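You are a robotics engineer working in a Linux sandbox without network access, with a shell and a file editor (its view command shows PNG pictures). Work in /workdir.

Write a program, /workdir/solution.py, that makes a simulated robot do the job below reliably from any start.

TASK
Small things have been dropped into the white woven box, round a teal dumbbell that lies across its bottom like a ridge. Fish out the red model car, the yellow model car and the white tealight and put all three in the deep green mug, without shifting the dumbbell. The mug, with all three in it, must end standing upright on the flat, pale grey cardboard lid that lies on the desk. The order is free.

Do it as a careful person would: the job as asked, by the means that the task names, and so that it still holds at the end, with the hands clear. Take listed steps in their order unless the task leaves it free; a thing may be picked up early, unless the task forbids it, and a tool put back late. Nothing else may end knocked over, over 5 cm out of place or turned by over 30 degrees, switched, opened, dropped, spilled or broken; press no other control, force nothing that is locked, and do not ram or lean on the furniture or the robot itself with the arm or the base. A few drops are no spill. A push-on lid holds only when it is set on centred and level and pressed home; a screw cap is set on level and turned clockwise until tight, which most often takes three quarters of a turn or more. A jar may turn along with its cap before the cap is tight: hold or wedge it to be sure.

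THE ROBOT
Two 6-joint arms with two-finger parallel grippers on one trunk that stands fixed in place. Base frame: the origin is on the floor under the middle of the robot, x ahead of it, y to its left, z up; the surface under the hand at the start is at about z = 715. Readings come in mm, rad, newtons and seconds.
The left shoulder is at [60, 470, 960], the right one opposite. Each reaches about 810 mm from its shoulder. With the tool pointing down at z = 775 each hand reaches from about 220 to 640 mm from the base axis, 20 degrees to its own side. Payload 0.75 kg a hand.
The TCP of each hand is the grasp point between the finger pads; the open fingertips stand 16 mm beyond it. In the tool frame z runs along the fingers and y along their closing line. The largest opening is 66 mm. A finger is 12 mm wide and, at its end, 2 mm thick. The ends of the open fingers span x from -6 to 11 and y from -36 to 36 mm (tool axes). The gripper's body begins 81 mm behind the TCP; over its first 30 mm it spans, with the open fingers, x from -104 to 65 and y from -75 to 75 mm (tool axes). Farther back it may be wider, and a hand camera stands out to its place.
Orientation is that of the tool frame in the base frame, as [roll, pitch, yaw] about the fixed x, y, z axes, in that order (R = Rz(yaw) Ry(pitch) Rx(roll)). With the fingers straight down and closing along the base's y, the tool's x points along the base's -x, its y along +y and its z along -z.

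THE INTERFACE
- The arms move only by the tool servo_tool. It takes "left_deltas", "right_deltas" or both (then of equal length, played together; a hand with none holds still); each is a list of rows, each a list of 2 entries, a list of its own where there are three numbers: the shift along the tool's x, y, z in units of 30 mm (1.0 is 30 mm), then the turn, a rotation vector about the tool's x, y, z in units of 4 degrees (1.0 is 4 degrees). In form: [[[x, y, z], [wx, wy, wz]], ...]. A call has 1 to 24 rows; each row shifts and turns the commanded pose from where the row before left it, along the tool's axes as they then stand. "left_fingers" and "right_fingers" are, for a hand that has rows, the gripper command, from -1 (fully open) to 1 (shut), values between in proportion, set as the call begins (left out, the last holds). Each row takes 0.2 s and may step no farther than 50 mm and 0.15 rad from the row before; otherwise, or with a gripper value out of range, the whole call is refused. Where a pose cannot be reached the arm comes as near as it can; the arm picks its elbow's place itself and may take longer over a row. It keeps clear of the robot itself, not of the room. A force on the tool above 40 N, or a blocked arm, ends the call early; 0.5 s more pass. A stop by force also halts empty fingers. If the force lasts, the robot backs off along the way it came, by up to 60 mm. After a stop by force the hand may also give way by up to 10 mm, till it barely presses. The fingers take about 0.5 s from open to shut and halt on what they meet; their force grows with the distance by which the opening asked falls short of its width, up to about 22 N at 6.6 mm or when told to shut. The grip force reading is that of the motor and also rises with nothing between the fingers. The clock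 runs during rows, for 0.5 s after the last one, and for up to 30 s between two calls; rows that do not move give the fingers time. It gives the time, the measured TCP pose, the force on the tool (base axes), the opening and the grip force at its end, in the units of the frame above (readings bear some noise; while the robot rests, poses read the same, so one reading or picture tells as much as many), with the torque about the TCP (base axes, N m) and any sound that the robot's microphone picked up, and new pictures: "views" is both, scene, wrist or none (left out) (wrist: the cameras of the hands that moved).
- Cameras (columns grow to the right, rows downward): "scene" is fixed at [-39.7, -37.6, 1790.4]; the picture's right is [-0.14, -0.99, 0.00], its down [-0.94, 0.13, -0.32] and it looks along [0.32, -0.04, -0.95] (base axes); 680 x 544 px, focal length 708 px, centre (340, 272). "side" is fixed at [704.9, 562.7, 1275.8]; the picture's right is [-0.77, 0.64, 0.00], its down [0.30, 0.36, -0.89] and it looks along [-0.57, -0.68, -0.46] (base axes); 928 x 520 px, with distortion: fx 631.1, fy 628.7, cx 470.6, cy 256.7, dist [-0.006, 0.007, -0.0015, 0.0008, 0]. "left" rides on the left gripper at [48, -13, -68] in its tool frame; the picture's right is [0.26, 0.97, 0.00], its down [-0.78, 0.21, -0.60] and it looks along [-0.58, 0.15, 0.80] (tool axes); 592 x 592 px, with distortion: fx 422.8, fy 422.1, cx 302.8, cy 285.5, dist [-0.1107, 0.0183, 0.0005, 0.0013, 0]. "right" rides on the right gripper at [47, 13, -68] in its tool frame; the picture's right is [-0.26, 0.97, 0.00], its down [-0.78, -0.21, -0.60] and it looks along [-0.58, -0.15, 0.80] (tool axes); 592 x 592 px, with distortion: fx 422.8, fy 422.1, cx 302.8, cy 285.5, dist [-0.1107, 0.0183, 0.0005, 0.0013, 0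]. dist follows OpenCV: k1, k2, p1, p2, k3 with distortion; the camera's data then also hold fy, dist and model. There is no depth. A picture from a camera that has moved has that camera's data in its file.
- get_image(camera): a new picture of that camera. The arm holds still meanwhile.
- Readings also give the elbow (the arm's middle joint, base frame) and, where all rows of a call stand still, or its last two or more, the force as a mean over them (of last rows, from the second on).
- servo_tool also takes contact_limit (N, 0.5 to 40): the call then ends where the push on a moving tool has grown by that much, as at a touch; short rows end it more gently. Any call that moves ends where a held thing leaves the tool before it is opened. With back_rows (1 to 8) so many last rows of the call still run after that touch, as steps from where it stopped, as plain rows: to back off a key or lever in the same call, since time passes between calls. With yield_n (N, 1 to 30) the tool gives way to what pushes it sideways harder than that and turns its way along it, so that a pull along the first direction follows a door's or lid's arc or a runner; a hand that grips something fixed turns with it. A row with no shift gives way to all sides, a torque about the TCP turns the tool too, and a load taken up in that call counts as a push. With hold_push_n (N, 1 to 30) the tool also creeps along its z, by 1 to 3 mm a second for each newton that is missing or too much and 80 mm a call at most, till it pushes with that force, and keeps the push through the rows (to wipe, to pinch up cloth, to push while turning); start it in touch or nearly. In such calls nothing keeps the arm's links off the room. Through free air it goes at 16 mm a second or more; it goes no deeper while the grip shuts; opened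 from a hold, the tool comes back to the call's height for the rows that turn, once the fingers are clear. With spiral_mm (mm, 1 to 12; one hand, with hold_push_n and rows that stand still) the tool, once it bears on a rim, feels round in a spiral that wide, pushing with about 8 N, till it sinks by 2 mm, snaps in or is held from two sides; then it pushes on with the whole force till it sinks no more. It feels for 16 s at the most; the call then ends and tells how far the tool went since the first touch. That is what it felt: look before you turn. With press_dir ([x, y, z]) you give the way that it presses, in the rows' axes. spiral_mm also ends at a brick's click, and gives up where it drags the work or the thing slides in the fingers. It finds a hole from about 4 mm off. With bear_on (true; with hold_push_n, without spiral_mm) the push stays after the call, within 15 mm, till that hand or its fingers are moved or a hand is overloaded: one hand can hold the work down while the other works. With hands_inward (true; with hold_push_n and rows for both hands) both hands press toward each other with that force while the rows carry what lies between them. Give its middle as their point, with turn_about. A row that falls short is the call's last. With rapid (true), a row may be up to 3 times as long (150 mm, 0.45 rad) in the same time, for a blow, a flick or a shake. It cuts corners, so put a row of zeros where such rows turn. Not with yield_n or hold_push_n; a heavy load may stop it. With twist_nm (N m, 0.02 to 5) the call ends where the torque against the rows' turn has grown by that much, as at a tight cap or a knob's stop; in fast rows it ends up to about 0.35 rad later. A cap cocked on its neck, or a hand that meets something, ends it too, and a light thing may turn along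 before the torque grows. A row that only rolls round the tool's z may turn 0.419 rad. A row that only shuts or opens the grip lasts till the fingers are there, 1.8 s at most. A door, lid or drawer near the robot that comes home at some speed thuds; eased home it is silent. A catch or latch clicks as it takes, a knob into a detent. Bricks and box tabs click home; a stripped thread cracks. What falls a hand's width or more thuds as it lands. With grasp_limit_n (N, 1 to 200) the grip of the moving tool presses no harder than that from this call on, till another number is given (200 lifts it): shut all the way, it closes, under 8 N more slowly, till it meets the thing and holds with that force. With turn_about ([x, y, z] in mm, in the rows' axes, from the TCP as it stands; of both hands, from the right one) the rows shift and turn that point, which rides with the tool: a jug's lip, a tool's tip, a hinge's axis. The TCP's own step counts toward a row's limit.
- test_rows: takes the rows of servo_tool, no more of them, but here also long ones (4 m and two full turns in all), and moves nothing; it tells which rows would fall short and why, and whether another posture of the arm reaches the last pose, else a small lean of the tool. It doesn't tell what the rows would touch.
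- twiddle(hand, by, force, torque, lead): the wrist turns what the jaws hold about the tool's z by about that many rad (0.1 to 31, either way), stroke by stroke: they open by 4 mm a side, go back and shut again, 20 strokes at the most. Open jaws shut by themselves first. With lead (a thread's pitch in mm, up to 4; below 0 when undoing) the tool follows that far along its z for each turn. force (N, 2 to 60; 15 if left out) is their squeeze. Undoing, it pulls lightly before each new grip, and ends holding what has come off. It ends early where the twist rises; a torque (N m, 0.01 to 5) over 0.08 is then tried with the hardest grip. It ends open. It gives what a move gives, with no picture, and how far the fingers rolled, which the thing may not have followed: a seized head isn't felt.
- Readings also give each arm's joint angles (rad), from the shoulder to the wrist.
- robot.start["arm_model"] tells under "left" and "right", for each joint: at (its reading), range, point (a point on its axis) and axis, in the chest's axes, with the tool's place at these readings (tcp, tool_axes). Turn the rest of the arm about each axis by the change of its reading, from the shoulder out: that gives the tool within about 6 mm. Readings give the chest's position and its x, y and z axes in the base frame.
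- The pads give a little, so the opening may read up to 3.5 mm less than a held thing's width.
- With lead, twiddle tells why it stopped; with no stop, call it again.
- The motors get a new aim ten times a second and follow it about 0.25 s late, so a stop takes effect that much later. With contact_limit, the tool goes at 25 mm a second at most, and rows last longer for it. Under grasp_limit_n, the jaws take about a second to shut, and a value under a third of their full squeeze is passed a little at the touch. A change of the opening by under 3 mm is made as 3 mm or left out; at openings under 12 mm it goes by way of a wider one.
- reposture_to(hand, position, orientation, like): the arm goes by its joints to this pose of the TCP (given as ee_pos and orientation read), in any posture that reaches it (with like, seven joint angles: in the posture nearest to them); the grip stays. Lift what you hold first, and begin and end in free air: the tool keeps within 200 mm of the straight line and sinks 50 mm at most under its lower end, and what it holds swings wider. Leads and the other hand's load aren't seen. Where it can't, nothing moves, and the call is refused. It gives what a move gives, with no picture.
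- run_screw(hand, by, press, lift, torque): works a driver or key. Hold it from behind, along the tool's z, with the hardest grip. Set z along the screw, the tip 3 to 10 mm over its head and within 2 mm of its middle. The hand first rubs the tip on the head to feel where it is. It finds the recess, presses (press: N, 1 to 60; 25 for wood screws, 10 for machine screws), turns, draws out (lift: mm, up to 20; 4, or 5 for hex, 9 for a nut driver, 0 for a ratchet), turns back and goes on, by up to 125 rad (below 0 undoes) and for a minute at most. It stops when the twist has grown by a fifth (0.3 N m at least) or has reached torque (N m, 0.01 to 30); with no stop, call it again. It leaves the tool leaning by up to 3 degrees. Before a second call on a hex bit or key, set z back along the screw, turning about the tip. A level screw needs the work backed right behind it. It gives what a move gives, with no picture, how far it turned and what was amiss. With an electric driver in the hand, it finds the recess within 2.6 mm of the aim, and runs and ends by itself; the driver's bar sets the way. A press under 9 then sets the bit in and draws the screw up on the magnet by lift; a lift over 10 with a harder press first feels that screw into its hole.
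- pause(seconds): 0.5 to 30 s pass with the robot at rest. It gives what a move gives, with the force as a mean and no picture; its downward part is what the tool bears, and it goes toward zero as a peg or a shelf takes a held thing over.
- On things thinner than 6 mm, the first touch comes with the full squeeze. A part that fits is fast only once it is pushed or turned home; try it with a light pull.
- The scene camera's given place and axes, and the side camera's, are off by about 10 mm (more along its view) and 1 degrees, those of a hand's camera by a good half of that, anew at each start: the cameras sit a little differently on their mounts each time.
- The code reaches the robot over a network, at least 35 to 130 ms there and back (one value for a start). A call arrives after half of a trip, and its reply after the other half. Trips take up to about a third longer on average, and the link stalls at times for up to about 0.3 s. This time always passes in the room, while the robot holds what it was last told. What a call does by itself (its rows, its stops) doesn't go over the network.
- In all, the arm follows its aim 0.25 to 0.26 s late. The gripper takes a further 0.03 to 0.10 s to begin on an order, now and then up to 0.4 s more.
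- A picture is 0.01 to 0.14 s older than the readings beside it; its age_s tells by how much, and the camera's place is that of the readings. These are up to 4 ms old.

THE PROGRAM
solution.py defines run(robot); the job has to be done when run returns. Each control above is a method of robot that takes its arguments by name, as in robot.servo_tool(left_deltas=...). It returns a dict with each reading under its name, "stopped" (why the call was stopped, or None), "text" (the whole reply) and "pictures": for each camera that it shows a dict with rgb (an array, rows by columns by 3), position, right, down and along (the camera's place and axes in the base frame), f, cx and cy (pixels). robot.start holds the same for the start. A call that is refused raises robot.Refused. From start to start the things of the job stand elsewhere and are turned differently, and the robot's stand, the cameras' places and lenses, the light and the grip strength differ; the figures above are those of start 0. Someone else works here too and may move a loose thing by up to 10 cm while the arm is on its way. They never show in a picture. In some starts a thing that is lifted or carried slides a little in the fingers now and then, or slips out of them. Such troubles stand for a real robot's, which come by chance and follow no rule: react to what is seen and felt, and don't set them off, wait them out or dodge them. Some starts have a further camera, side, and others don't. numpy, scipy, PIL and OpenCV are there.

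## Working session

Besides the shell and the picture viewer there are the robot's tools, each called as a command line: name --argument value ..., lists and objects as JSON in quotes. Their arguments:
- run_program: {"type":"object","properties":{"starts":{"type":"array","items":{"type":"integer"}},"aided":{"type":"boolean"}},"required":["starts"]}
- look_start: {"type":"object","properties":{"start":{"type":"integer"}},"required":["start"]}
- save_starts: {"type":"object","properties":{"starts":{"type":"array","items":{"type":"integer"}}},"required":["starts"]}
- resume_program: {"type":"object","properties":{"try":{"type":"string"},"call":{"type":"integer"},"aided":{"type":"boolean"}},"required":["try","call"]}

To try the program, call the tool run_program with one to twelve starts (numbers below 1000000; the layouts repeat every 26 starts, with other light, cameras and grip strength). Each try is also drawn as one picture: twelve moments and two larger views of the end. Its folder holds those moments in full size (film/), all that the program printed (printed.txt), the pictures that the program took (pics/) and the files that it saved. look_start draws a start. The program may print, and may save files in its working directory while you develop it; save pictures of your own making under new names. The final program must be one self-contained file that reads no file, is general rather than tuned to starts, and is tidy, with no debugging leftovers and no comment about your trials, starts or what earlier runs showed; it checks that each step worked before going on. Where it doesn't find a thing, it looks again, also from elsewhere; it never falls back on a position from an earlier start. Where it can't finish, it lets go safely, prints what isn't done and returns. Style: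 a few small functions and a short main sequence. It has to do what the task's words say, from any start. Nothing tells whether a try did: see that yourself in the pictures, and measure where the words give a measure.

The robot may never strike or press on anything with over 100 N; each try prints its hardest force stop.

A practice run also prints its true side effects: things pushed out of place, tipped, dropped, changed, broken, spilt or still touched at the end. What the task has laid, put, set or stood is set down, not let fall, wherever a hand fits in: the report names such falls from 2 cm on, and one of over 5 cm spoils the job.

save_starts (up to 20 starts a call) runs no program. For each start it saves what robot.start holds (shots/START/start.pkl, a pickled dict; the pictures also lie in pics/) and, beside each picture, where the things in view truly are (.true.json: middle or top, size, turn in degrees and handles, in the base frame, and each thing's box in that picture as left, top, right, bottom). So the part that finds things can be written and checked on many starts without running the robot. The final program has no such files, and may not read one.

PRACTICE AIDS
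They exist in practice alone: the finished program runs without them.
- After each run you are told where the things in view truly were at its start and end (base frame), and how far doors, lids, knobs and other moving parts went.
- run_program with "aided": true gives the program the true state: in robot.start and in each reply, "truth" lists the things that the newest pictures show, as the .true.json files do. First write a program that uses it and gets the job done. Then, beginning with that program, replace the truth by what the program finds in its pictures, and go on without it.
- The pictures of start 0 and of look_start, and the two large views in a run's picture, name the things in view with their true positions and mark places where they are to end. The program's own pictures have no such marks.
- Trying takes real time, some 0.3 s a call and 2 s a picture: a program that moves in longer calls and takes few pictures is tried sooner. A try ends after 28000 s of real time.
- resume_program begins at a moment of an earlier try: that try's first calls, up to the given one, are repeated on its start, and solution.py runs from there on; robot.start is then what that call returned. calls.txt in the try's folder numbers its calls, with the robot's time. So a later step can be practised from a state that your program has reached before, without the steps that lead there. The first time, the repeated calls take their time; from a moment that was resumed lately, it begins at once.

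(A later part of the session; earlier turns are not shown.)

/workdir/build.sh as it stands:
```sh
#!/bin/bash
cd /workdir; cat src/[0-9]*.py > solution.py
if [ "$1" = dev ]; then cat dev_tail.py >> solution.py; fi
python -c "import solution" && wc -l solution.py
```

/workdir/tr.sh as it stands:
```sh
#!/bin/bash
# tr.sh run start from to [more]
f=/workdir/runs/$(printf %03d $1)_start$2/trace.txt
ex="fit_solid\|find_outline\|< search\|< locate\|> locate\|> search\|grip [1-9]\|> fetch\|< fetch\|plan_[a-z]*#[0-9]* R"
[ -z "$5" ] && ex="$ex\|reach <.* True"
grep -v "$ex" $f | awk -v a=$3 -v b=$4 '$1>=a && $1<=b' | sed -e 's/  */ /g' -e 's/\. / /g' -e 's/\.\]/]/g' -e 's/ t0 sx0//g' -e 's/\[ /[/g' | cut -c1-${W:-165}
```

```bash
cd /workdir && for d in runs/033_start*; do echo $d $(grep -h "RIM" $d/trace.txt | awk '{printf "%s/%s(b%s) ", $3,$5,$13}'); grep -h "STOP\|> carry_mug" $d/trace.txt; cat $d/printed.txt; done; ./tr.sh 33 20033 200 410 | cut -c1-210
```

```text
runs/033_start10030 16/13.8(b-0) 16/12.2(b36) 16/12.4(b38) 16/12.9(b36) 16/13.0(b36) 16/12.8(b36) 15/11.0(b36) 15/11.0(b34) 13/11.4(b36) 15/11.4(b38)
  302   > carry_mug R  [ 415.1 -363.9  823. ] ()
runs/033_start20021 20/16.5(b0) 21/16.7(b38) 18/17.1(b40) 20/16.4(b40) 20/16.4(b36) 20/16.7(b38) 19/15.2(b36)
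  319   > carry_mug R  [ 274.7 -297.4  823. ] ()
runs/033_start20024 14/12.7(b0) 11/11.8(b28) 12/12.2(b40) 14/11.5(b32) 14/11.7(b34) 13/11.9(b34) 14/11.8(b34) 13/11.4(b32)
  312   > carry_mug R  [ 366.8 -351.1  823. ] ()
runs/033_start20033 11/10.5(b-0) 11/10.6(b32) 12/9.9(b34) 12/10.4(b32) 11/9.6(b32) 12/10.0(b32) 12/10.0(b32) 12/10.3(b32) 12/10.1(b32) 12/9.5(b32)
  344   > carry_mug R  [ 357.8 -370.6  823. ] ()
runs/033_start20040 15/13.9(b0) 9/6.4(b28) 9/6.1(b36) 9/6.3(b34) 9/6.9(b36) 9/6.8(b36) 9/6.0(b34) 9/6.4(b34) 9/6.9(b34) 11/6.7(b34)
  303   > carry_mug R  [ 415.7 -362.2  823. ] ()
runs/033_start730031 13/15.0(b0) 14/13.7(b38) 14/14.6(b38) 15/14.1(b38) 15/13.1(b36) 14/13.3(b36) 14/13.2(b36) 14/14.0(b36) 14/13.5(b36)
  284   > carry_mug R  [ 373.4 -372.4  823. ] ()
 200 find_car#20 (v36 v37 v38 v39) red car [398.4 40.9 730.7] 30 -> <[398 41.3 731.2] y87 t1 sx0> 0s TRUE [380 230 738] y-90 t0 ; [399 41 738] y-92 t0
 200 plan_grasp#21 L red car -> (<[397.4 48.7 739.9] y92 l-2,28> 54.53 2.55) 1s 
 200 > pick L red car <[397.4 48.7 739.9] y92 l-2,28> 54.53
 221 recheck#23 v40 red car -> <[397.9 42 731 ] y88 t1 sx0> 0s TRUE [380 230 738] y-90 t0 ; [399 41 738] y-92 t0
 228 grip 0 -> 27.0 at [399.9 49.1 737.4] lag [-0.4 1.2 -4.8]
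 230 ** MOVED model car [399 41 738] [400 42 769] yaw -90.0 tilt 1
 231 < pick -> <[3.1 0 9 ] y0 l-28,2> 0s TRUE [380 230 738] y-90 t0 ; [397 43 909] y-90 t1
 231 > drop_in L red car <[3.1 0 9 ] y0 l-28,2>
 231 in_hand#24 v41 red car <[3.1 0 9 ] y0 l-28,2> -> <[5.7 -0.2 7.1] y2 l-27,2> 0s TRUE [380 230 738] y-90 t0 ; [397 43 909] y-90 t1
 231 plan_release#25 L red car <[5.7 -0.2 7.1] y2 l-27,2> 37 -> (<[308 -88.6 830.9] y-68 l-29,28> 1.96) 0s 
 241 in_hand#26 v42 red car <[5.7 -0.2 7.1] y2 l-27,2> -> <[5.5 -0.5 7.2] y2 l-27,2> 0s TRUE [380 230 738] y-90 t0 ; [280 -58 877] y92 t66
 241 recheck#27 v42 mug -> <[304.3 -83.5 809.2] y-96> 0s TRUE [309.3 -85 810 ] y-94 t0
 247 in_hand#28 v43 red car <[5.5 -0.5 7.2] y2 l-27,2> -> <[3.9 -0.3 8.1] y2 l-26,2> 0s TRUE [380 230 738] y-90 t0 ; [306 -85 826] y93 t66
 247 recheck#29 v43 mug -> <[305.6 -84.4 809.2] y-96> 0s TRUE [309.3 -85 810 ] y-94 t0
 250 < drop_in -> True 1s TRUE [380 230 738] y-90 t0 ; [308 -75 753] y178 t101
 268 find_in_mug#30 (v44 v45 v46 v47) red car -> <[308.7 -79.7 759.3] y-7 t80 sx28> 1s TRUE [380 230 738] y-90 t0 ; [308 -75 753] y178 t101
 268 plan_grasp#31 L yellow car -> (<[379.8 224.2 743.5] y-90 l2,-18> 53.83 1.92) 1s 
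 268 > pick L yellow car <[379.8 224.2 743.5] y-90 l2,-18> 53.83
 278 recheck#33 v48 yellow car -> <[379.8 229.3 732.5] y89 t1 sx1> 0s TRUE [380 230 738] y-90 t0 ; [308 -75 753] y178 t101
 285 grip 0 -> 27.0 at [380.8 223.6 740.8] lag [-0.4 2.2 -4.8]
 286 ** MOVED model car [380 230 738] [384 227 772] yaw -90.0 tilt 1
 287 ** MOVED model car [384 227 772] [377 232 771] yaw -90.0 tilt 1
 289 < pick -> <[2.9 0 9.7] y-180 l-19,2> 0s TRUE [376 234 904] y-90 t1 ; [308 -75 753] y178 t101
 289 > drop_in L yellow car <[2.9 0 9.7] y-180 l-19,2>
 289 in_hand#34 v49 yellow car <[2.9 0 9.7] y-180 l-19,2> -> <[3.7 -0.2 7.8] y-180 l-18,2> 0s TRUE [376 234 904] y-90 t1 ; [308 -75 753] y178 t101
 289 plan_release#35 L yellow car <[3.7 -0.2 7.8] y-180 l-18,2> 37 -> (<[308.8 -84.4 828.3] y-12 l-37,6> 2.61) 0s 
 295 in_hand#36 v50 yellow car <[3.7 -0.2 7.8] y-180 l-18,2> -> <[3.8 -0.3 7.9] y-179 l-18,2> 0s TRUE [271 -80 878] y-12 t55 ; [308 -75 753] y178 t101
 295 recheck#37 v50 mug -> <[305.2 -87.8 809.2] y-96> 0s TRUE [309.3 -85 810 ] y-94 t0
 300 in_hand#38 v51 yellow car <[3.8 -0.3 7.9] y-179 l-18,2> -> <[1.9 -0.3 9.1] y-180 l-18,2> 0s TRUE [309 -86 822] y-13 t54 ; [308 -75 753] y178 t101
 300 recheck#39 v51 mug -> <[304.8 -87 809.9] y-96> 0s TRUE [309.3 -85 810 ] y-94 t0
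 303 < drop_in -> True 1s TRUE [313 -87 798] y-20 t43 ; [308 -75 752] y178 t101
 321 find_in_mug#40 (v52 v53 v54 v55) yellow car -> <[315.2 -89.5 792.6] y159 t38 sx38> 1s TRUE [313 -87 798] y-20 t43 ; [308 -75 752] y178 t101
 321 > stand_on_lid (L R) 
 330 find_lid#41 (v56 v57) lid [310 -450 730] 170 -> <[359 -369.9 726.1] y77> 1s TRUE [362 -370 721] y-102 t0
 336 find_lid#42 (v58 v59) lid [359 -369.9 726.1] 30 -> <[357.8 -370.6 726.3] y77> 0s TRUE [362 -370 721] y-102 t0
 344 find_mug#43 (v60 v61) mug [308.3 -84.4 810 ] 170 -> <[308.2 -86.7 811.5] y-96> 0s TRUE [309.3 -85 810 ] y-94 t0
 344 > carry_mug R [357.8 -370.6 823 ] ()
 358 recheck#45 v62 mug -> <[305.4 -88.3 812.3] y-96> 0s TRUE [309.3 -85 810 ] y-94 t0
 365 grip 0 -> 5.1 at [267.3 -89.4 799 ] lag [-4.4 -3.3 -7 ]
 365 RIM 11 true 10.5 tilt 0 y -89 w 5.1 bottom -0
 367 RIM 11 true 10.6 tilt 1 y -90 w 5.1 bottom 32
 369 RIM 12 true 9.9 tilt 1 y -124 w 5.1 bottom 34
 370 RIM 12 true 10.4 tilt 2 y -160 w 5.1 bottom 32
 372 RIM 11 true 9.6 tilt 2 y -194 w 5.1 bottom 32
 374 RIM 12 true 10.0 tilt 2 y -230 w 5.1 bottom 32
 376 RIM 12 true 10.0 tilt 2 y -266 w 5.1 bottom 32
 377 RIM 12 true 10.3 tilt 1 y -300 w 5.1 bottom 32
 379 RIM 12 true 10.1 tilt 2 y -337 w 5.1 bottom 32
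 380 RIM 12 true 9.5 tilt 2 y -370 w 5.1 bottom 32
 391 < carry_mug -> None 2s TRUE [364 -367.2 823 ] y-99 t0
 396 find_lid#46 (v73 v74) lid [357.8 -370.6 726.3] 170 -> <[359.4 -371 726.1] y78> 1s TRUE [362 -370 721] y-102 t0
 402 find_mug#47 (v75 v76) mug [359 -369.5 812.3] 170 -> <[362.1 -370.5 821.9] y-100> 0s TRUE [364 -367.2 823 ] y-99 t0
 402 < stand_on_lid -> None 7s 
 408 peak MB 304
```

```bash
cd /workdir && ./build.sh && cp -r src tmp/src_ctx8a && cp solution.py tmp/solution_clean_run034.py && awk 'length>120' solution.py | wc -l && grep -n "print(\|open(\|truth\|pickle\|start [0-9]" solution.py; python -m pyflakes solution.py 2>&1 | head; python - <<'EOF'
import re
s=open('/workdir/solution.py').read()
print('triple blanks',len(re.findall(r'\n{4,}',s)))
names=re.findall(r'^\s*def (\w+)',s,re.M)+re.findall(r'^([A-Z_]+) =',s,re.M)
print('unused',[n for n in set(names) if len(re.findall(r'\b'+n+r'\b',s))<2])
EOF
```

```text
1378 solution.py
0
1370:        print(f"Stopped: {failure}.")
1374:        print(f"Not done: the {name} isn't well inside the mug.")
1376:        print("Not done: the mug isn't on the lid.")
python3.13: No module named pyflakes
triple blanks 0
unused ['run']
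```

run_program --starts '[30030,30031,30032,30033,30034,30035,30036,30037,30038,30039,30040,30041]'

```text
start 30030: the program ran to its end; ended at 415 s after 246 calls; force stops 0; side effects: none; picture: runs/034_start30030/film.png
truly, at the start (base frame, mm): model car middle [330.0, 230.0, 738.0], turned -90.0 degrees; mug middle [268.0, -151.0, 762.0], turned -110.0 degrees; model car middle [290.0, 70.0, 738.0], turned -90.0 degrees; tealight middle [370.0, 70.0, 731.0], turned -90.0 degrees; box lid middle [302.0, -384.0, 721.0], turned -11.0 degrees; dumbbell middle [330.0, 150.0, 756.0], turned 0.0 degrees; woven box middle [330.0, 150.0, 782.0], turned -90.0 degrees; model car front wheels middle [290.0, 51.0, 729.0], turned to -0.0 degrees (shut 0.0, open 360.0); model car rear wheels middle [290.0, 89.0, 729.0], turned to -0.0 degrees (shut 0.0, open 360.0); model car front wheels middle [330.0, 211.0, 729.0], turned to -0.0 degrees (shut 0.0, open 360.0); timer dial middle [524.0, -16.0, 759.0], turned to 0.0 degrees (shut 0.0, open 270.0); model car rear wheels middle [330.0, 249.0, 729.0], turned to -0.0 degrees (shut 0.0, open 360.0); massage ball middle [560.0, 140.0, 752.0], turned -90.0 degrees; start key middle [507.0, -95.0, 751.0], slid to -0.0 (shut 0.0, open 2.0); stretch timer middle [520.0, -50.0, 733.0], turned -90.0 degrees; massage ball middle [560.0, 220.0, 752.0], turned -90.0 degrees
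truly, at the end (base frame, mm): model car middle [296.0, -380.0, 802.0], turned -82.0 degrees; mug middle [299.0, -398.0, 775.0], turned -111.0 degrees; model car middle [322.0, -380.0, 767.0], turned 81.0 degrees; tealight middle [296.0, -365.0, 754.0], turned -147.0 degrees; box lid middle [302.0, -384.0, 721.0], turned -11.0 degrees; dumbbell middle [332.0, 149.0, 756.0], turned 0.0 degrees; model car front wheels middle [304.0, -399.0, 804.0], turned to -16.5 degrees (shut 0.0, open 360.0); model car rear wheels middle [320.0, -391.0, 785.0], turned to 170.6 degrees (shut 0.0, open 360.0); model car rear wheels middle [299.0, -365.0, 787.0], turned to -97.1 degrees (shut 0.0, open 360.0); model car front wheels middle [321.0, -386.0, 747.0], turned to 286.2 degrees (shut 0.0, open 360.0); left pedal middle [620.0, -638.0, 896.0], turned to -0.0 degrees (shut 0.0, open 360.0); woven box middle [332.0, 149.0, 782.0], turned -90.0 degrees; dumbbell middle [590.0, 350.0, 741.0], turned 5.0 degrees; face cloth middle [611.0, -371.0, 718.0], its own corners [[456.0, -213.0, 718.0], [453.0, -515.0, 718.0], [757.0, -523.0, 718.0], [759.0, -221.0, 718.0]], 100% lying open; massage ball middle [560.0, 220.0, 752.0], turned -90.0 degrees
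truly, parts that move: model car front wheels turns from 0 (shut) to 360 (open) degrees: -0 at the start, -0.3 to -0 on the way, -0.3 at the end; model car rear wheels turns from 0 (shut) to 360 (open) degrees: -0 at the start, -0.3 to -0 on the way, -0.3 at the end; model car front wheels turns from 0 (shut) to 360 (open) degrees: -0 at the start, -0.1 to -0 on the way, -0.1 at the end; timer dial turns from 0 (shut) to 270 (open) degrees: 0 at the start, 0 to 0 on the way, 0 at the end; model car rear wheels turns from 0 (shut) to 360 (open) degrees: -0 at the start, -0.1 to -0 on the way, -0.1 at the end; start key slides from 0 (shut) to 2 (open) mm: -0 at the start, -0 to -0 on the way, -0 at the end; model car rear wheels turns from 0 (shut) to 360 (open) degrees: -0 at the start, -8.7 to 162.2 on the way, -8.7 at the end; model car front wheels turns from 0 (shut) to 360 (open) degrees: -0 at the start, -16.5 to -0 on the way, -16.5 at the end

start 30031: the program ran to its end; ended at 366 s after 223 calls; force stops 0; side effects: none; picture: runs/034_start30031/film.png
truly, at the start (base frame, mm): model car middle [330.0, 230.0, 738.0], turned -90.0 degrees; mug middle [300.0, -102.0, 762.0], turned 122.0 degrees; model car middle [290.0, 70.0, 738.0], turned -90.0 degrees; tealight middle [370.0, 70.0, 731.0], turned -90.0 degrees; box lid middle [274.0, -300.0, 721.0], turned 174.0 degrees; dumbbell middle [330.0, 150.0, 756.0], turned 0.0 degrees; woven box middle [330.0, 150.0, 782.0], turned -90.0 degrees; start key middle [507.0, -95.0, 751.0], slid to -0.0 (shut 0.0, open 2.0); model car rear wheels middle [290.0, 89.0, 729.0], turned to -0.0 degrees (shut 0.0, open 360.0); model car front wheels middle [290.0, 51.0, 729.0], turned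 to -0.0 degrees (shut 0.0, open 360.0); timer dial middle [525.0, -15.0, 759.0], turned to 0.0 degrees (shut 0.0, open 270.0); stretch timer middle [520.0, -50.0, 733.0], turned -90.0 degrees; model car front wheels middle [330.0, 211.0, 729.0], turned to -0.0 degrees (shut 0.0, open 360.0); model car rear wheels middle [330.0, 249.0, 729.0], turned to -0.0 degrees (shut 0.0, open 360.0); hourglass middle [635.0, -155.0, 777.0], turned -90.0 degrees; massage ball middle [560.0, 140.0, 752.0], turned -90.0 degrees
truly, at the end (base frame, mm): model car middle [267.0, -305.0, 791.0], turned -44.0 degrees; mug middle [265.0, -287.0, 775.0], turned 129.0 degrees; model car middle [278.0, -295.0, 764.0], turned 135.0 degrees; tealight middle [277.0, -316.0, 743.0], turned -71.0 degrees; box lid middle [274.0, -300.0, 721.0], turned 174.0 degrees; dumbbell middle [330.0, 150.0, 756.0], turned 0.0 degrees; model car front wheels middle [285.0, -316.0, 795.0], turned to -2.9 degrees (shut 0.0, open 360.0); model car rear wheels middle [290.0, -311.0, 767.0], turned to 18.5 degrees (shut 0.0, open 360.0); model car rear wheels middle [262.0, -293.0, 774.0], turned to 3.3 degrees (shut 0.0, open 360.0); model car front wheels middle [268.0, -289.0, 747.0], turned to 288.1 degrees (shut 0.0, open 360.0); left pedal middle [620.0, -638.0, 896.0], turned to -0.0 degrees (shut 0.0, open 360.0); dumbbell middle [580.0, 450.0, 741.0], turned -6.0 degrees; woven box middle [330.0, 150.0, 782.0], turned -90.0 degrees; dumbbell middle [590.0, 350.0, 741.0], turned 5.0 degrees; face cloth middle [611.0, -371.0, 718.0], its own corners [[456.0, -213.0, 718.0], [453.0, -515.0, 718.0], [757.0, -523.0, 718.0], [759.0, -221.0, 718.0]], 100% lying open; massage ball middle [560.0, 220.0,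 752.0], turned -90.0 degrees
truly, parts that move: start key slides from 0 (shut) to 2 (open) mm: -0 at the start, -0 to -0 on the way, -0 at the end; model car rear wheels turns from 0 (shut) to 360 (open) degrees: -0 at the start, -0 to -0 on the way, 0 at the end; model car front wheels turns from 0 (shut) to 360 (open) degrees: -0 at the start, -0 to -0 on the way, 0 at the end; timer dial turns from 0 (shut) to 270 (open) degrees: 0 at the start, 0 to 0 on the way, 0 at the end; model car front wheels turns from 0 (shut) to 360 (open) degrees: -0 at the start, -0 to -0 on the way, 0 at the end; model car rear wheels turns from 0 (shut) to 360 (open) degrees: -0 at the start, -0 to -0 on the way, 0 at the end; model car rear wheels turns from 0 (shut) to 360 (open) degrees: -0 at the start, -0 to 6.1 on the way, 6.1 at the end; model car front wheels turns from 0 (shut) to 360 (open) degrees: -0 at the start, -2.9 to -0 on the way, -2.9 at the end

start 30032: the program ran to its end; ended at 356 s after 225 calls; force stops 0; side effects: none; picture: runs/034_start30032/film.png
truly, at the start (base frame, mm): model car middle [380.0, 230.0, 738.0], turned -90.0 degrees; mug middle [355.0, -79.0, 762.0], turned 150.0 degrees; model car middle [340.0, 70.0, 738.0], turned -90.0 degrees; tealight middle [420.0, 70.0, 731.0], turned -90.0 degrees; box lid middle [385.0, -249.0, 721.0], turned 88.0 degrees; dumbbell middle [380.0, 150.0, 756.0], turned 0.0 degrees; woven box middle [380.0, 150.0, 782.0], turned -90.0 degrees; model car front wheels middle [380.0, 211.0, 729.0], turned to -0.0 degrees (shut 0.0, open 360.0); model car rear wheels middle [380.0, 249.0, 729.0], turned to -0.0 degrees (shut 0.0, open 360.0); model car rear wheels middle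 [340.0, 89.0, 729.0], turned to -0.0 degrees (shut 0.0, open 360.0); model car front wheels middle [340.0, 51.0, 729.0], turned to -0.0 degrees (shut 0.0, open 360.0); massage ball middle [610.0, 220.0, 752.0], turned -90.0 degrees; massage ball middle [610.0, 140.0, 752.0], turned -90.0 degrees; ball tray middle [610.0, 180.0, 730.0], turned -90.0 degrees; timer dial middle [574.0, -16.0, 759.0], turned to 0.0 degrees (shut 0.0, open 270.0); dumbbell middle [640.0, 350.0, 741.0], turned 5.0 degrees
truly, at the end (base frame, mm): model car middle [389.0, -258.0, 783.0], turned -140.0 degrees; mug middle [374.0, -232.0, 775.0], turned 145.0 degrees; model car middle [379.0, -230.0, 783.0], turned -42.0 degrees; tealight middle [392.0, -243.0, 743.0], turned -81.0 degrees; box lid middle [385.0, -249.0, 721.0], turned 88.0 degrees; dumbbell middle [380.0, 150.0, 756.0], turned 0.0 degrees; model car front wheels middle [393.0, -255.0, 803.0], turned to 129.8 degrees (shut 0.0, open 360.0); model car rear wheels middle [385.0, -237.0, 802.0], turned to -163.9 degrees (shut 0.0, open 360.0); model car rear wheels middle [398.0, -251.0, 765.0], turned to -74.6 degrees (shut 0.0, open 360.0); model car front wheels middle [385.0, -237.0, 764.0], turned to 7.6 degrees (shut 0.0, open 360.0); woven box middle [380.0, 150.0, 782.0], turned -90.0 degrees; left pedal middle [670.0, -638.0, 896.0], turned to -0.0 degrees (shut 0.0, open 360.0); dumbbell middle [640.0, 350.0, 741.0], turned 5.0 degrees
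truly, parts that move: model car front wheels turns from 0 (shut) to 360 (open) degrees: -0 at the start, -0.1 to -0 on the way, -0 at the end; model car rear wheels turns from 0 (shut) to 360 (open) degrees: -0 at the start, -0.1 to -0 on the way, 0 at the end; model car rear wheels turns from 0 (shut) to 360 (open) degrees: -0 at the start, -0.2 to -0 on the way, -0.2 at the end; model car front wheels turns from 0 (shut) to 360 (open) degrees: -0 at the start, -0.2 to -0 on the way, -0.2 at the end; timer dial turns from 0 (shut) to 270 (open) degrees: 0 at the start, 0 to 0 on the way, 0 at the end; start key slides from 0 (shut) to 2 (open) mm: -0 at the start, -0 to -0 on the way, -0 at the end; model car rear wheels turns from 0 (shut) to 360 (open) degrees: -0 at the start, -160.8 to -0 on the way, -160.8 at the end; model car front wheels turns from 0 (shut) to 360 (open) degrees: -0 at the start, -0 to 130.2 on the way, 130.2 at the end

start 30033: the program ran to its end; ended at 348 s after 219 calls; force stops 0; side effects: none; picture: runs/034_start30033/film.png
truly, at the start (base frame, mm): model car middle [380.0, 230.0, 738.0], turned -90.0 degrees; mug middle [369.0, -99.0, 762.0], turned 173.0 degrees; model car middle [340.0, 70.0, 738.0], turned -90.0 degrees; tealight middle [420.0, 70.0, 731.0], turned -90.0 degrees; box lid middle [374.0, -371.0, 721.0], turned 103.0 degrees; dumbbell middle [380.0, 150.0, 756.0], turned 0.0 degrees; woven box middle [380.0, 150.0, 782.0], turned -90.0 degrees; model car rear wheels middle [340.0, 89.0, 729.0], turned to -0.0 degrees (shut 0.0, open 360.0); model car front wheels middle [340.0, 51.0, 729.0], turned to -0.0 degrees (shut 0.0, open 360.0); model car front wheels middle [380.0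, 211.0, 729.0], turned to -0.0 degrees (shut 0.0, open 360.0); model car rear wheels middle [380.0, 249.0, 729.0], turned to -0.0 degrees (shut 0.0, open 360.0); timer dial middle [574.0, -16.0, 759.0], turned to 0.0 degrees (shut 0.0, open 270.0); massage ball middle [610.0, 140.0, 752.0], turned -90.0 degrees; start key middle [557.0, -95.0, 751.0], slid to -0.0 (shut 0.0, open 2.0); stretch timer middle [570.0, -50.0, 733.0], turned -90.0 degrees; massage ball middle [610.0, 220.0, 752.0], turned -90.0 degrees
truly, at the end (base frame, mm): model car middle [359.0, -367.0, 807.0], turned 154.0 degrees; mug middle [358.0, -373.0, 775.0], turned 180.0 degrees; model car middle [376.0, -374.0, 764.0], turned 154.0 degrees; tealight middle [368.0, -372.0, 743.0], turned -94.0 degrees; box lid middle [374.0, -371.0, 721.0], turned 103.0 degrees; dumbbell middle [380.0, 150.0, 756.0], turned 0.0 degrees; model car front wheels middle [363.0, -366.0, 827.0], turned to 176.5 degrees (shut 0.0, open 360.0); model car rear wheels middle [372.0, -371.0, 791.0], turned to 2.1 degrees (shut 0.0, open 360.0); model car front wheels middle [358.0, -365.0, 758.0], turned to 24.1 degrees (shut 0.0, open 360.0); model car rear wheels middle [392.0, -381.0, 753.0], turned to 7.3 degrees (shut 0.0, open 360.0); woven box middle [380.0, 150.0, 782.0], turned -90.0 degrees; left pedal middle [670.0, -638.0, 896.0], turned to -0.0 degrees (shut 0.0, open 360.0); dumbbell middle [630.0, 450.0, 741.0], turned -6.0 degrees; dumbbell middle [640.0, 350.0, 741.0], turned 5.0 degrees
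truly, parts that move: model car rear wheels turns from 0 (shut) to 360 (open) degrees: -0 at the start, -0 to -0 on the way, 0 at the end; model car front wheels turns from 0 (shut) to 360 (open) degrees: -0 at the start, -0 to -0 on the way, 0 at the end; model car front wheels turns from 0 (shut) to 360 (open) degrees: -0 at the start, -0 to -0 on the way, 0 at the end; model car rear wheels turns from 0 (shut) to 360 (open) degrees: -0 at the start, -0 to -0 on the way, 0 at the end; timer dial turns from 0 (shut) to 270 (open) degrees: 0 at the start, 0 to 0 on the way, 0 at the end; start key slides from 0 (shut) to 2 (open) mm: -0 at the start, -0 to -0 on the way, -0 at the end; model car rear wheels turns from 0 (shut) to 360 (open) degrees: -0 at the start, -0 to 2.1 on the way, 2.1 at the end; model car front wheels turns from 0 (shut) to 360 (open) degrees: -0 at the start, -0 to 176.4 on the way, 176.4 at the end

start 30034: the program ran to its end; ended at 586 s after 337 calls; force stops 0; side effects: none; picture: runs/034_start30034/film.png
truly, at the start (base frame, mm): model car middle [380.0, 230.0, 738.0], turned -90.0 degrees; mug middle [320.0, -162.0, 762.0], turned -91.0 degrees; model car middle [340.0, 70.0, 738.0], turned -90.0 degrees; tealight middle [420.0, 70.0, 731.0], turned -90.0 degrees; box lid middle [364.0, -353.0, 721.0], turned 94.0 degrees; dumbbell middle [380.0, 150.0, 756.0], turned 0.0 degrees; woven box middle [380.0, 150.0, 782.0], turned -90.0 degrees; model car rear wheels middle [340.0, 89.0, 729.0], turned to -0.0 degrees (shut 0.0, open 360.0); model car front wheels middle [340.0, 51.0, 729.0], turned to -0.0 degrees (shut 0.0, open 360.0); model car front wheels middle [380.0, 211.0, 729.0], turned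 to -0.0 degrees (shut 0.0, open 360.0); model car rear wheels middle [380.0, 249.0, 729.0], turned to -0.0 degrees (shut 0.0, open 360.0); timer dial middle [574.0, -16.0, 759.0], turned to 0.0 degrees (shut 0.0, open 270.0); massage ball middle [610.0, 140.0, 752.0], turned -90.0 degrees; start key middle [557.0, -95.0, 751.0], slid to -0.0 (shut 0.0, open 2.0); massage ball middle [610.0, 220.0, 752.0], turned -90.0 degrees; ball tray middle [610.0, 180.0, 730.0], turned -90.0 degrees
truly, at the end (base frame, mm): model car middle [364.0, -353.0, 804.0], turned 143.0 degrees; mug middle [366.0, -366.0, 775.0], turned -91.0 degrees; model car middle [370.0, -347.0, 777.0], turned 131.0 degrees; tealight middle [353.0, -355.0, 754.0], turned -160.0 degrees; box lid middle [364.0, -353.0, 721.0], turned 94.0 degrees; dumbbell middle [380.0, 150.0, 756.0], turned 0.0 degrees; model car front wheels middle [350.0, -338.0, 800.0], turned to -16.8 degrees (shut 0.0, open 360.0); model car rear wheels middle [380.0, -360.0, 792.0], turned to -136.1 degrees (shut 0.0, open 360.0); model car front wheels middle [353.0, -335.0, 775.0], turned to 125.9 degrees (shut 0.0, open 360.0); model car rear wheels middle [377.0, -362.0, 764.0], turned to 0.5 degrees (shut 0.0, open 360.0); woven box middle [380.0, 150.0, 782.0], turned -90.0 degrees; left pedal middle [670.0, -638.0, 896.0], turned to -0.0 degrees (shut 0.0, open 360.0)
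truly, parts that move: model car rear wheels turns from 0 (shut) to 360 (open) degrees: -0 at the start, -0 to -0 on the way, 0 at the end; model car front wheels turns from 0 (shut) to 360 (open) degrees: -0 at the start, -0 to -0 on the way, 0 at the end; model car front wheels turns from 0 (shut) to 360 (open) degrees: -0 at the start, -0 to -0 on the way, 0 at the end; model car rear wheels turns from 0 (shut) to 360 (open) degrees: -0 at the start, -0 to -0 on the way, 0 at the end; timer dial turns from 0 (shut) to 270 (open) degrees: 0 at the start, 0 to 0 on the way, 0 at the end; start key slides from 0 (shut) to 2 (open) mm: -0 at the start, -0 to -0 on the way, -0 at the end; model car rear wheels turns from 0 (shut) to 360 (open) degrees: -0 at the start, -0 to 4.4 on the way, 2.6 at the end; model car front wheels turns from 0 (shut) to 360 (open) degrees: -0 at the start, -0 to 4.7 on the way, 4.5 at the end

start 30035: the program ran to its end; ended at 380 s after 229 calls; force stops 0; side effects: none; picture: runs/034_start30035/film.png
truly, at the start (base frame, mm): model car middle [430.0, 280.0, 738.0], turned -90.0 degrees; mug middle [377.0, -32.0, 762.0], turned -62.0 degrees; model car middle [390.0, 120.0, 738.0], turned -90.0 degrees; tealight middle [470.0, 120.0, 731.0], turned -90.0 degrees; box lid middle [412.0, -284.0, 721.0], turned 154.0 degrees; dumbbell middle [430.0, 200.0, 756.0], turned 0.0 degrees; woven box middle [430.0, 200.0, 782.0], turned -90.0 degrees; model car rear wheels middle [390.0, 139.0, 729.0], turned to -0.0 degrees (shut 0.0, open 360.0); model car front wheels middle [430.0, 261.0, 729.0], turned to -0.0 degrees (shut 0.0, open 360.0); model car front wheels middle [390.0, 101.0, 729.0], turned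 to -0.0 degrees (shut 0.0, open 360.0); model car rear wheels middle [430.0, 299.0, 729.0], turned to -0.0 degrees (shut 0.0, open 360.0); start key middle [607.0, -45.0, 751.0], slid to -0.0 (shut 0.0, open 2.0); timer dial middle [625.0, 35.0, 759.0], turned to 0.0 degrees (shut 0.0, open 270.0); stretch timer middle [620.0, 0.0, 733.0], turned -90.0 degrees; massage ball middle [660.0, 190.0, 752.0], turned -90.0 degrees; massage ball middle [660.0, 270.0, 752.0], turned -90.0 degrees
truly, at the end (base frame, mm): model car middle [413.0, -281.0, 789.0], turned 12.0 degrees; mug middle [422.0, -297.0, 775.0], turned -65.0 degrees; model car middle [413.0, -282.0, 764.0], turned -170.0 degrees; tealight middle [426.0, -272.0, 743.0], turned -161.0 degrees; box lid middle [412.0, -284.0, 721.0], turned 154.0 degrees; dumbbell middle [430.0, 200.0, 756.0], turned 0.0 degrees; model car rear wheels middle [396.0, -284.0, 777.0], turned to -51.3 degrees (shut 0.0, open 360.0); model car front wheels middle [433.0, -277.0, 784.0], turned to -0.6 degrees (shut 0.0, open 360.0); model car front wheels middle [398.0, -283.0, 750.0], turned to 222.1 degrees (shut 0.0, open 360.0); model car rear wheels middle [433.0, -277.0, 761.0], turned to 1.8 degrees (shut 0.0, open 360.0); woven box middle [430.0, 200.0, 782.0], turned -90.0 degrees
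truly, parts that move: model car rear wheels turns from 0 (shut) to 360 (open) degrees: -0 at the start, -0 to -0 on the way, -0 at the end; model car front wheels turns from 0 (shut) to 360 (open) degrees: -0 at the start, -0 to -0 on the way, 0 at the end; model car front wheels turns from 0 (shut) to 360 (open) degrees: -0 at the start, -0 to -0 on the way, -0 at the end; model car rear wheels turns from 0 (shut) to 360 (open) degrees: -0 at the start, -0 to -0 on the way, 0 at the end; start key slides from 0 (shut) to 2 (open) mm: -0 at the start, -0 to -0 on the way, -0 at the end; timer dial turns from 0 (shut) to 270 (open) degrees: 0 at the start, 0 to 0 on the way, 0 at the end; model car front wheels turns from 0 (shut) to 360 (open) degrees: -0 at the start, -0 to 222.2 on the way, 222.2 at the end; left pedal turns from 0 (shut) to 360 (open) degrees: -0 at the start, -0 to -0 on the way, -0 at the end

start 30036: the program ran to its end; ended at 399 s after 255 calls; force stops 0; side effects: none; picture: runs/034_start30036/film.png
truly, at the start (base frame, mm): model car middle [380.0, 180.0, 738.0], turned -90.0 degrees; mug middle [296.0, -134.0, 762.0], turned -68.0 degrees; model car middle [340.0, 20.0, 738.0], turned -90.0 degrees; tealight middle [420.0, 20.0, 731.0], turned -90.0 degrees; box lid middle [347.0, -413.0, 721.0], turned 90.0 degrees; dumbbell middle [380.0, 100.0, 756.0], turned 0.0 degrees; woven box middle [380.0, 100.0, 782.0], turned -90.0 degrees; model car rear wheels middle [340.0, 39.0, 729.0], turned to -0.0 degrees (shut 0.0, open 360.0); model car front wheels middle [340.0, 1.0, 729.0], turned to -0.0 degrees (shut 0.0, open 360.0); model car front wheels middle [380.0, 161.0, 729.0], turned to -0.0 degrees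 (shut 0.0, open 360.0); model car rear wheels middle [380.0, 199.0, 729.0], turned to -0.0 degrees (shut 0.0, open 360.0); timer dial middle [574.0, -66.0, 759.0], turned to 0.0 degrees (shut 0.0, open 270.0); massage ball middle [610.0, 90.0, 752.0], turned -90.0 degrees; massage ball middle [610.0, 170.0, 752.0], turned -90.0 degrees; ball tray middle [610.0, 130.0, 730.0], turned -90.0 degrees; stretch timer middle [570.0, -100.0, 733.0], turned -90.0 degrees
truly, at the end (base frame, mm): model car middle [339.0, -408.0, 795.0], turned -77.0 degrees; mug middle [357.0, -427.0, 775.0], turned -68.0 degrees; model car middle [351.0, -419.0, 768.0], turned 152.0 degrees; tealight middle [359.0, -396.0, 754.0], turned -43.0 degrees; box lid middle [347.0, -413.0, 721.0], turned 90.0 degrees; dumbbell middle [380.0, 100.0, 756.0], turned 0.0 degrees; model car front wheels middle [347.0, -425.0, 803.0], turned to -14.5 degrees (shut 0.0, open 360.0); model car rear wheels middle [365.0, -417.0, 783.0], turned to -4.3 degrees (shut 0.0, open 360.0); model car rear wheels middle [341.0, -400.0, 776.0], turned to -1.2 degrees (shut 0.0, open 360.0); left pedal middle [670.0, -688.0, 896.0], turned to -0.0 degrees (shut 0.0, open 360.0); woven box middle [380.0, 100.0, 782.0], turned -90.0 degrees
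truly, parts that move: model car rear wheels turns from 0 (shut) to 360 (open) degrees: -0 at the start, -0 to -0 on the way, 0 at the end; model car front wheels turns from 0 (shut) to 360 (open) degrees: -0 at the start, -0 to -0 on the way, 0 at the end; model car front wheels turns from 0 (shut) to 360 (open) degrees: -0 at the start, -0 to -0 on the way, 0 at the end; model car rear wheels turns from 0 (shut) to 360 (open) degrees: -0 at the start, -0 to -0 on the way, 0 at the end; timer dial turns from 0 (shut) to 270 (open) degrees: 0 at the start, 0 to 0 on the way, 0 at the end; model car rear wheels turns from 0 (shut) to 360 (open) degrees: -0 at the start, -0 to 6.6 on the way, 6.6 at the end; model car front wheels turns from 0 (shut) to 360 (open) degrees: -0 at the start, -14.5 to 0.1 on the way, -14.5 at the end; start key slides from 0 (shut) to 2 (open) mm: -0 at the start, -0 to -0 on the way, -0 at the end

start 30037: the program ran to its end; ended at 493 s after 288 calls; force stops 0; side effects: none; picture: runs/034_start30037/film.png
truly, at the start (base frame, mm): model car middle [380.0, 180.0, 738.0], turned -90.0 degrees; mug middle [396.0, -146.0, 762.0], turned 39.0 degrees; model car middle [340.0, 20.0, 738.0], turned -90.0 degrees; tealight middle [420.0, 20.0, 731.0], turned -90.0 degrees; box lid middle [358.0, -377.0, 721.0], turned -145.0 degrees; dumbbell middle [380.0, 100.0, 756.0], turned 0.0 degrees; woven box middle [380.0, 100.0, 782.0], turned -90.0 degrees; model car rear wheels middle [340.0, 39.0, 729.0], turned to -0.0 degrees (shut 0.0, open 360.0); model car front wheels middle [340.0, 1.0, 729.0], turned to -0.0 degrees (shut 0.0, open 360.0); model car front wheels middle [380.0, 161.0, 729.0], turned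 to -0.0 degrees (shut 0.0, open 360.0); model car rear wheels middle [380.0, 199.0, 729.0], turned to -0.0 degrees (shut 0.0, open 360.0); timer dial middle [574.0, -66.0, 759.0], turned to 0.0 degrees (shut 0.0, open 270.0); massage ball middle [610.0, 90.0, 752.0], turned -90.0 degrees; massage ball middle [610.0, 170.0, 752.0], turned -90.0 degrees; stretch timer middle [570.0, -100.0, 733.0], turned -90.0 degrees; start key middle [557.0, -145.0, 751.0], slid to -0.0 (shut 0.0, open 2.0)
truly, at the end (base frame, mm): model car middle [364.0, -405.0, 783.0], turned 115.0 degrees; mug middle [375.0, -373.0, 775.0], turned 43.0 degrees; model car middle [360.0, -365.0, 783.0], turned -86.0 degrees; tealight middle [363.0, -389.0, 743.0], turned 115.0 degrees; box lid middle [358.0, -377.0, 721.0], turned -145.0 degrees; dumbbell middle [380.0, 100.0, 756.0], turned 0.0 degrees; model car rear wheels middle [364.0, -396.0, 802.0], turned to -64.7 degrees (shut 0.0, open 360.0); model car rear wheels middle [360.0, -372.0, 802.0], turned to -8.5 degrees (shut 0.0, open 360.0); model car front wheels middle [364.0, -396.0, 764.0], turned to 73.4 degrees (shut 0.0, open 360.0); model car front wheels middle [361.0, -375.0, 764.0], turned to -860.2 degrees (shut 0.0, open 360.0); dumbbell middle [630.0, 400.0, 741.0], turned -6.0 degrees; left pedal middle [670.0, -688.0, 896.0], turned to -0.0 degrees (shut 0.0, open 360.0); woven box middle [380.0, 100.0, 782.0], turned -90.0 degrees
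truly, parts that move: model car rear wheels turns from 0 (shut) to 360 (open) degrees: -0 at the start, -0 to -0 on the way, 0 at the end; model car front wheels turns from 0 (shut) to 360 (open) degrees: -0 at the start, -0 to -0 on the way, 0 at the end; model car front wheels turns from 0 (shut) to 360 (open) degrees: -0 at the start, -0 to -0 on the way, 0 at the end; model car rear wheels turns from 0 (shut) to 360 (open) degrees: -0 at the start, -0 to -0 on the way, 0 at the end; timer dial turns from 0 (shut) to 270 (open) degrees: 0 at the start, 0 to 0 on the way, 0 at the end; start key slides from 0 (shut) to 2 (open) mm: -0 at the start, -0 to -0 on the way, -0 at the end; model car rear wheels turns from 0 (shut) to 360 (open) degrees: -0 at the start, -0 to 4.6 on the way, 4.6 at the end; model car front wheels turns from 0 (shut) to 360 (open) degrees: -0 at the start, -0 to 73.4 on the way, 73.4 at the end

start 30038: the program ran to its end; ended at 365 s after 226 calls; force stops 0; side effects: none; picture: runs/034_start30038/film.png
truly, at the start (base frame, mm): model car middle [430.0, 230.0, 738.0], turned -90.0 degrees; mug middle [349.0, -132.0, 762.0], turned -76.0 degrees; model car middle [390.0, 70.0, 738.0], turned -90.0 degrees; tealight middle [470.0, 70.0, 731.0], turned -90.0 degrees; box lid middle [413.0, -311.0, 721.0], turned 85.0 degrees; dumbbell middle [430.0, 150.0, 756.0], turned 0.0 degrees; woven box middle [430.0, 150.0, 782.0], turned -90.0 degrees; model car rear wheels middle [390.0, 89.0, 729.0], turned to -0.0 degrees (shut 0.0, open 360.0); model car front wheels middle [390.0, 51.0, 729.0], turned to -0.0 degrees (shut 0.0, open 360.0); model car front wheels middle [430.0, 211.0, 729.0], turned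 to -0.0 degrees (shut 0.0, open 360.0); model car rear wheels middle [430.0, 249.0, 729.0], turned to -0.0 degrees (shut 0.0, open 360.0); start key middle [607.0, -95.0, 751.0], slid to -0.0 (shut 0.0, open 2.0); timer dial middle [624.0, -16.0, 759.0], turned to 0.0 degrees (shut 0.0, open 270.0); massage ball middle [660.0, 140.0, 752.0], turned -90.0 degrees; stretch timer middle [620.0, -50.0, 733.0], turned -90.0 degrees; massage ball middle [660.0, 220.0, 752.0], turned -90.0 degrees
truly, at the end (base frame, mm): model car middle [412.0, -315.0, 796.0], turned -30.0 degrees; mug middle [416.0, -332.0, 775.0], turned -80.0 degrees; model car middle [412.0, -314.0, 772.0], turned 175.0 degrees; tealight middle [406.0, -309.0, 743.0], turned -155.0 degrees; box lid middle [413.0, -311.0, 721.0], turned 85.0 degrees; dumbbell middle [430.0, 150.0, 756.0], turned 0.0 degrees; model car front wheels middle [430.0, -324.0, 791.0], turned to -1.3 degrees (shut 0.0, open 360.0); model car rear wheels middle [397.0, -305.0, 784.0], turned to -101.4 degrees (shut 0.0, open 360.0); model car front wheels middle [396.0, -313.0, 758.0], turned to 21.9 degrees (shut 0.0, open 360.0); model car rear wheels middle [432.0, -316.0, 769.0], turned to 6.3 degrees (shut 0.0, open 360.0); woven box middle [430.0, 150.0, 782.0], turned -90.0 degrees
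truly, parts that move: model car rear wheels turns from 0 (shut) to 360 (open) degrees: -0 at the start, -0 to -0 on the way, 0 at the end; model car front wheels turns from 0 (shut) to 360 (open) degrees: -0 at the start, -0 to -0 on the way, 0 at the end; model car front wheels turns from 0 (shut) to 360 (open) degrees: -0 at the start, -0 to -0 on the way, 0 at the end; model car rear wheels turns from 0 (shut) to 360 (open) degrees: -0 at the start, -0 to -0 on the way, 0 at the end; start key slides from 0 (shut) to 2 (open) mm: -0 at the start, -0 to -0 on the way, -0 at the end; timer dial turns from 0 (shut) to 270 (open) degrees: 0 at the start, 0 to 0 on the way, 0 at the end; model car rear wheels turns from 0 (shut) to 360 (open) degrees: -0 at the start, -0 to 8.6 on the way, 7.8 at the end; model car front wheels turns from 0 (shut) to 360 (open) degrees: -0 at the start, -0 to 20.9 on the way, 0.1 at the end

start 30039: the program ran to its end; ended at 374 s after 238 calls; force stops 0; side effects: none; picture: runs/034_start30039/film.png
truly, at the start (base frame, mm): model car middle [380.0, 280.0, 738.0], turned -90.0 degrees; mug middle [410.0, -52.0, 762.0], turned -65.0 degrees; model car middle [340.0, 120.0, 738.0], turned -90.0 degrees; tealight middle [420.0, 120.0, 731.0], turned -90.0 degrees; box lid middle [369.0, -302.0, 721.0], turned -27.0 degrees; dumbbell middle [380.0, 200.0, 756.0], turned 0.0 degrees; woven box middle [380.0, 200.0, 782.0], turned -90.0 degrees; model car front wheels middle [380.0, 261.0, 729.0], turned to -0.0 degrees (shut 0.0, open 360.0); model car rear wheels middle [380.0, 299.0, 729.0], turned to -0.0 degrees (shut 0.0, open 360.0); model car rear wheels middle [340.0, 139.0, 729.0], turned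 to -0.0 degrees (shut 0.0, open 360.0); model car front wheels middle [340.0, 101.0, 729.0], turned to -0.0 degrees (shut 0.0, open 360.0); start key middle [557.0, -45.0, 751.0], slid to -0.0 (shut 0.0, open 2.0); massage ball middle [610.0, 190.0, 752.0], turned -90.0 degrees; massage ball middle [610.0, 270.0, 752.0], turned -90.0 degrees; timer dial middle [575.0, 34.0, 759.0], turned to 0.0 degrees (shut 0.0, open 270.0); stretch timer middle [570.0, 0.0, 733.0], turned -90.0 degrees
truly, at the end (base frame, mm): model car middle [384.0, -297.0, 783.0], turned 5.0 degrees; mug middle [374.0, -315.0, 775.0], turned -70.0 degrees; model car middle [355.0, -312.0, 782.0], turned 43.0 degrees; tealight middle [373.0, -295.0, 743.0], turned -74.0 degrees; box lid middle [369.0, -302.0, 721.0], turned -27.0 degrees; dumbbell middle [380.0, 200.0, 756.0], turned 0.0 degrees; model car rear wheels middle [362.0, -309.0, 802.0], turned to 64.8 degrees (shut 0.0, open 360.0); model car front wheels middle [376.0, -301.0, 802.0], turned to -264.4 degrees (shut 0.0, open 360.0); model car front wheels middle [364.0, -306.0, 764.0], turned to -109.7 degrees (shut 0.0, open 360.0); model car rear wheels middle [376.0, -301.0, 764.0], turned to -298.6 degrees (shut 0.0, open 360.0); woven box middle [380.0, 200.0, 782.0], turned -90.0 degrees; left pedal middle [670.0, -588.0, 896.0], turned to -0.0 degrees (shut 0.0, open 360.0); dumbbell middle [630.0, 500.0, 741.0], turned -6.0 degrees; dumbbell middle [640.0, 400.0, 741.0], turned 5.0 degrees; massage ball middle [610.0, 270.0, 752.0], turned -90.0 degrees
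truly, parts that move: model car front wheels turns from 0 (shut) to 360 (open) degrees: -0 at the start, -0 to -0 on the way, 0 at the end; model car rear wheels turns from 0 (shut) to 360 (open) degrees: -0 at the start, -0 to -0 on the way, 0 at the end; model car rear wheels turns from 0 (shut) to 360 (open) degrees: -0 at the start, -0 to -0 on the way, 0 at the end; model car front wheels turns from 0 (shut) to 360 (open) degrees: -0 at the start, -0 to -0 on the way, 0 at the end; start key slides from 0 (shut) to 2 (open) mm: -0 at the start, -0 to -0 on the way, -0 at the end; timer dial turns from 0 (shut) to 270 (open) degrees: 0 at the start, 0 to 0 on the way, 0 at the end; model car front wheels turns from 0 (shut) to 360 (open) degrees: -0 at the start, -0 to 9.9 on the way, 2.4 at the end; left pedal turns from 0 (shut) to 360 (open) degrees: -0 at the start, -0 to -0 on the way, -0 at the end

start 30040: the program ran to its end; ended at 511 s after 310 calls; force stops 0; side effects: none; picture: runs/034_start30040/film.png
truly, at the start (base frame, mm): model car middle [380.0, 230.0, 738.0], turned -90.0 degrees; mug middle [306.0, -180.0, 762.0], turned -86.0 degrees; model car middle [340.0, 70.0, 738.0], turned -90.0 degrees; tealight middle [420.0, 70.0, 731.0], turned -90.0 degrees; box lid middle [335.0, -391.0, 721.0], turned -75.0 degrees; dumbbell middle [380.0, 150.0, 756.0], turned 0.0 degrees; woven box middle [380.0, 150.0, 782.0], turned -90.0 degrees; model car rear wheels middle [340.0, 89.0, 729.0], turned to -0.0 degrees (shut 0.0, open 360.0); model car front wheels middle [340.0, 51.0, 729.0], turned to -0.0 degrees (shut 0.0, open 360.0); model car front wheels middle [380.0, 211.0, 729.0], turned to -0.0 degrees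 (shut 0.0, open 360.0); model car rear wheels middle [380.0, 249.0, 729.0], turned to -0.0 degrees (shut 0.0, open 360.0); timer dial middle [574.0, -16.0, 759.0], turned to 0.0 degrees (shut 0.0, open 270.0); massage ball middle [610.0, 140.0, 752.0], turned -90.0 degrees; start key middle [557.0, -95.0, 751.0], slid to -0.0 (shut 0.0, open 2.0); stretch timer middle [570.0, -50.0, 733.0], turned -90.0 degrees; massage ball middle [610.0, 220.0, 752.0], turned -90.0 degrees
truly, at the end (base frame, mm): model car middle [335.0, -387.0, 788.0], turned -94.0 degrees; mug middle [334.0, -405.0, 775.0], turned -91.0 degrees; model car middle [333.0, -388.0, 764.0], turned 64.0 degrees; tealight middle [338.0, -380.0, 743.0], turned -60.0 degrees; box lid middle [335.0, -391.0, 721.0], turned -75.0 degrees; dumbbell middle [380.0, 150.0, 756.0], turned 0.0 degrees; model car front wheels middle [334.0, -406.0, 779.0], turned to 46.4 degrees (shut 0.0, open 360.0); model car rear wheels middle [336.0, -369.0, 779.0], turned to -91.7 degrees (shut 0.0, open 360.0); model car rear wheels middle [326.0, -404.0, 753.0], turned to 6.3 degrees (shut 0.0, open 360.0); model car front wheels middle [342.0, -370.0, 758.0], turned to 68.7 degrees (shut 0.0, open 360.0); woven box middle [380.0, 150.0, 782.0], turned -90.0 degrees; left pedal middle [670.0, -638.0, 896.0], turned to -0.0 degrees (shut 0.0, open 360.0)
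truly, parts that move: model car rear wheels turns from 0 (shut) to 360 (open) degrees: -0 at the start, -0 to -0 on the way, -0 at the end; model car front wheels turns from 0 (shut) to 360 (open) degrees: -0 at the start, -0 to -0 on the way, -0 at the end; model car front wheels turns from 0 (shut) to 360 (open) degrees: -0 at the start, -0 to -0 on the way, -0 at the end; model car rear wheels turns from 0 (shut) to 360 (open) degrees: -0 at the start, -0 to -0 on the way, -0 at the end; timer dial turns from 0 (shut) to 270 (open) degrees: 0 at the start, 0 to 0 on the way, 0 at the end; start key slides from 0 (shut) to 2 (open) mm: -0 at the start, -0 to -0 on the way, -0 at the end; model car rear wheels turns from 0 (shut) to 360 (open) degrees: -0 at the start, -0 to 7.1 on the way, 6.3 at the end; model car front wheels turns from 0 (shut) to 360 (open) degrees: -0 at the start, -0 to 0.1 on the way, 0.1 at the end

start 30041: the program ran to its end; ended at 371 s after 230 calls; force stops 0; side effects: none; picture: runs/034_start30041/film.png
truly, at the start (base frame, mm): model car middle [380.0, 180.0, 738.0], turned -90.0 degrees; mug middle [326.0, -141.0, 762.0], turned -120.0 degrees; model car middle [340.0, 20.0, 738.0], turned -90.0 degrees; tealight middle [420.0, 20.0, 731.0], turned -90.0 degrees; box lid middle [354.0, -328.0, 721.0], turned 90.0 degrees; dumbbell middle [380.0, 100.0, 756.0], turned 0.0 degrees; woven box middle [380.0, 100.0, 782.0], turned -90.0 degrees; model car rear wheels middle [340.0, 39.0, 729.0], turned to -0.0 degrees (shut 0.0, open 360.0); model car front wheels middle [340.0, 1.0, 729.0], turned to -0.0 degrees (shut 0.0, open 360.0); model car front wheels middle [380.0, 161.0, 729.0], turned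 to -0.0 degrees (shut 0.0, open 360.0); model car rear wheels middle [380.0, 199.0, 729.0], turned to -0.0 degrees (shut 0.0, open 360.0); timer dial middle [574.0, -66.0, 759.0], turned to 0.0 degrees (shut 0.0, open 270.0); massage ball middle [610.0, 90.0, 752.0], turned -90.0 degrees; massage ball middle [610.0, 170.0, 752.0], turned -90.0 degrees; stretch timer middle [570.0, -100.0, 733.0], turned -90.0 degrees; start key middle [557.0, -145.0, 751.0], slid to -0.0 (shut 0.0, open 2.0)
truly, at the end (base frame, mm): model car middle [352.0, -327.0, 790.0], turned -33.0 degrees; mug middle [344.0, -342.0, 775.0], turned -124.0 degrees; model car middle [353.0, -326.0, 764.0], turned 133.0 degrees; tealight middle [363.0, -338.0, 743.0], turned -106.0 degrees; box lid middle [354.0, -328.0, 721.0], turned 90.0 degrees; dumbbell middle [380.0, 100.0, 756.0], turned 0.0 degrees; model car front wheels middle [370.0, -338.0, 788.0], turned to -7.7 degrees (shut 0.0, open 360.0); model car rear wheels middle [367.0, -341.0, 761.0], turned to 5.5 degrees (shut 0.0, open 360.0); model car front wheels middle [342.0, -315.0, 750.0], turned to 30.6 degrees (shut 0.0, open 360.0); dumbbell middle [630.0, 400.0, 741.0], turned -6.0 degrees; left pedal middle [670.0, -688.0, 896.0], turned to -0.0 degrees (shut 0.0, open 360.0); woven box middle [380.0, 100.0, 782.0], turned -90.0 degrees
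truly, parts that move: model car rear wheels turns from 0 (shut) to 360 (open) degrees: -0 at the start, -0 to -0 on the way, 0 at the end; model car front wheels turns from 0 (shut) to 360 (open) degrees: -0 at the start, -0 to -0 on the way, 0 at the end; model car front wheels turns from 0 (shut) to 360 (open) degrees: -0 at the start, -0 to -0 on the way, 0 at the end; model car rear wheels turns from 0 (shut) to 360 (open) degrees: -0 at the start, -0 to -0 on the way, 0 at the end; timer dial turns from 0 (shut) to 270 (open) degrees: 0 at the start, 0 to 0 on the way, 0 at the end; start key slides from 0 (shut) to 2 (open) mm: -0 at the start, -0 to -0 on the way, -0 at the end; model car rear wheels turns from 0 (shut) to 360 (open) degrees: -0 at the start, -0 to 5.6 on the way, 5.5 at the end; model car front wheels turns from 0 (shut) to 360 (open) degrees: -0 at the start, -7.8 to -0 on the way, -7.8 at the end
```

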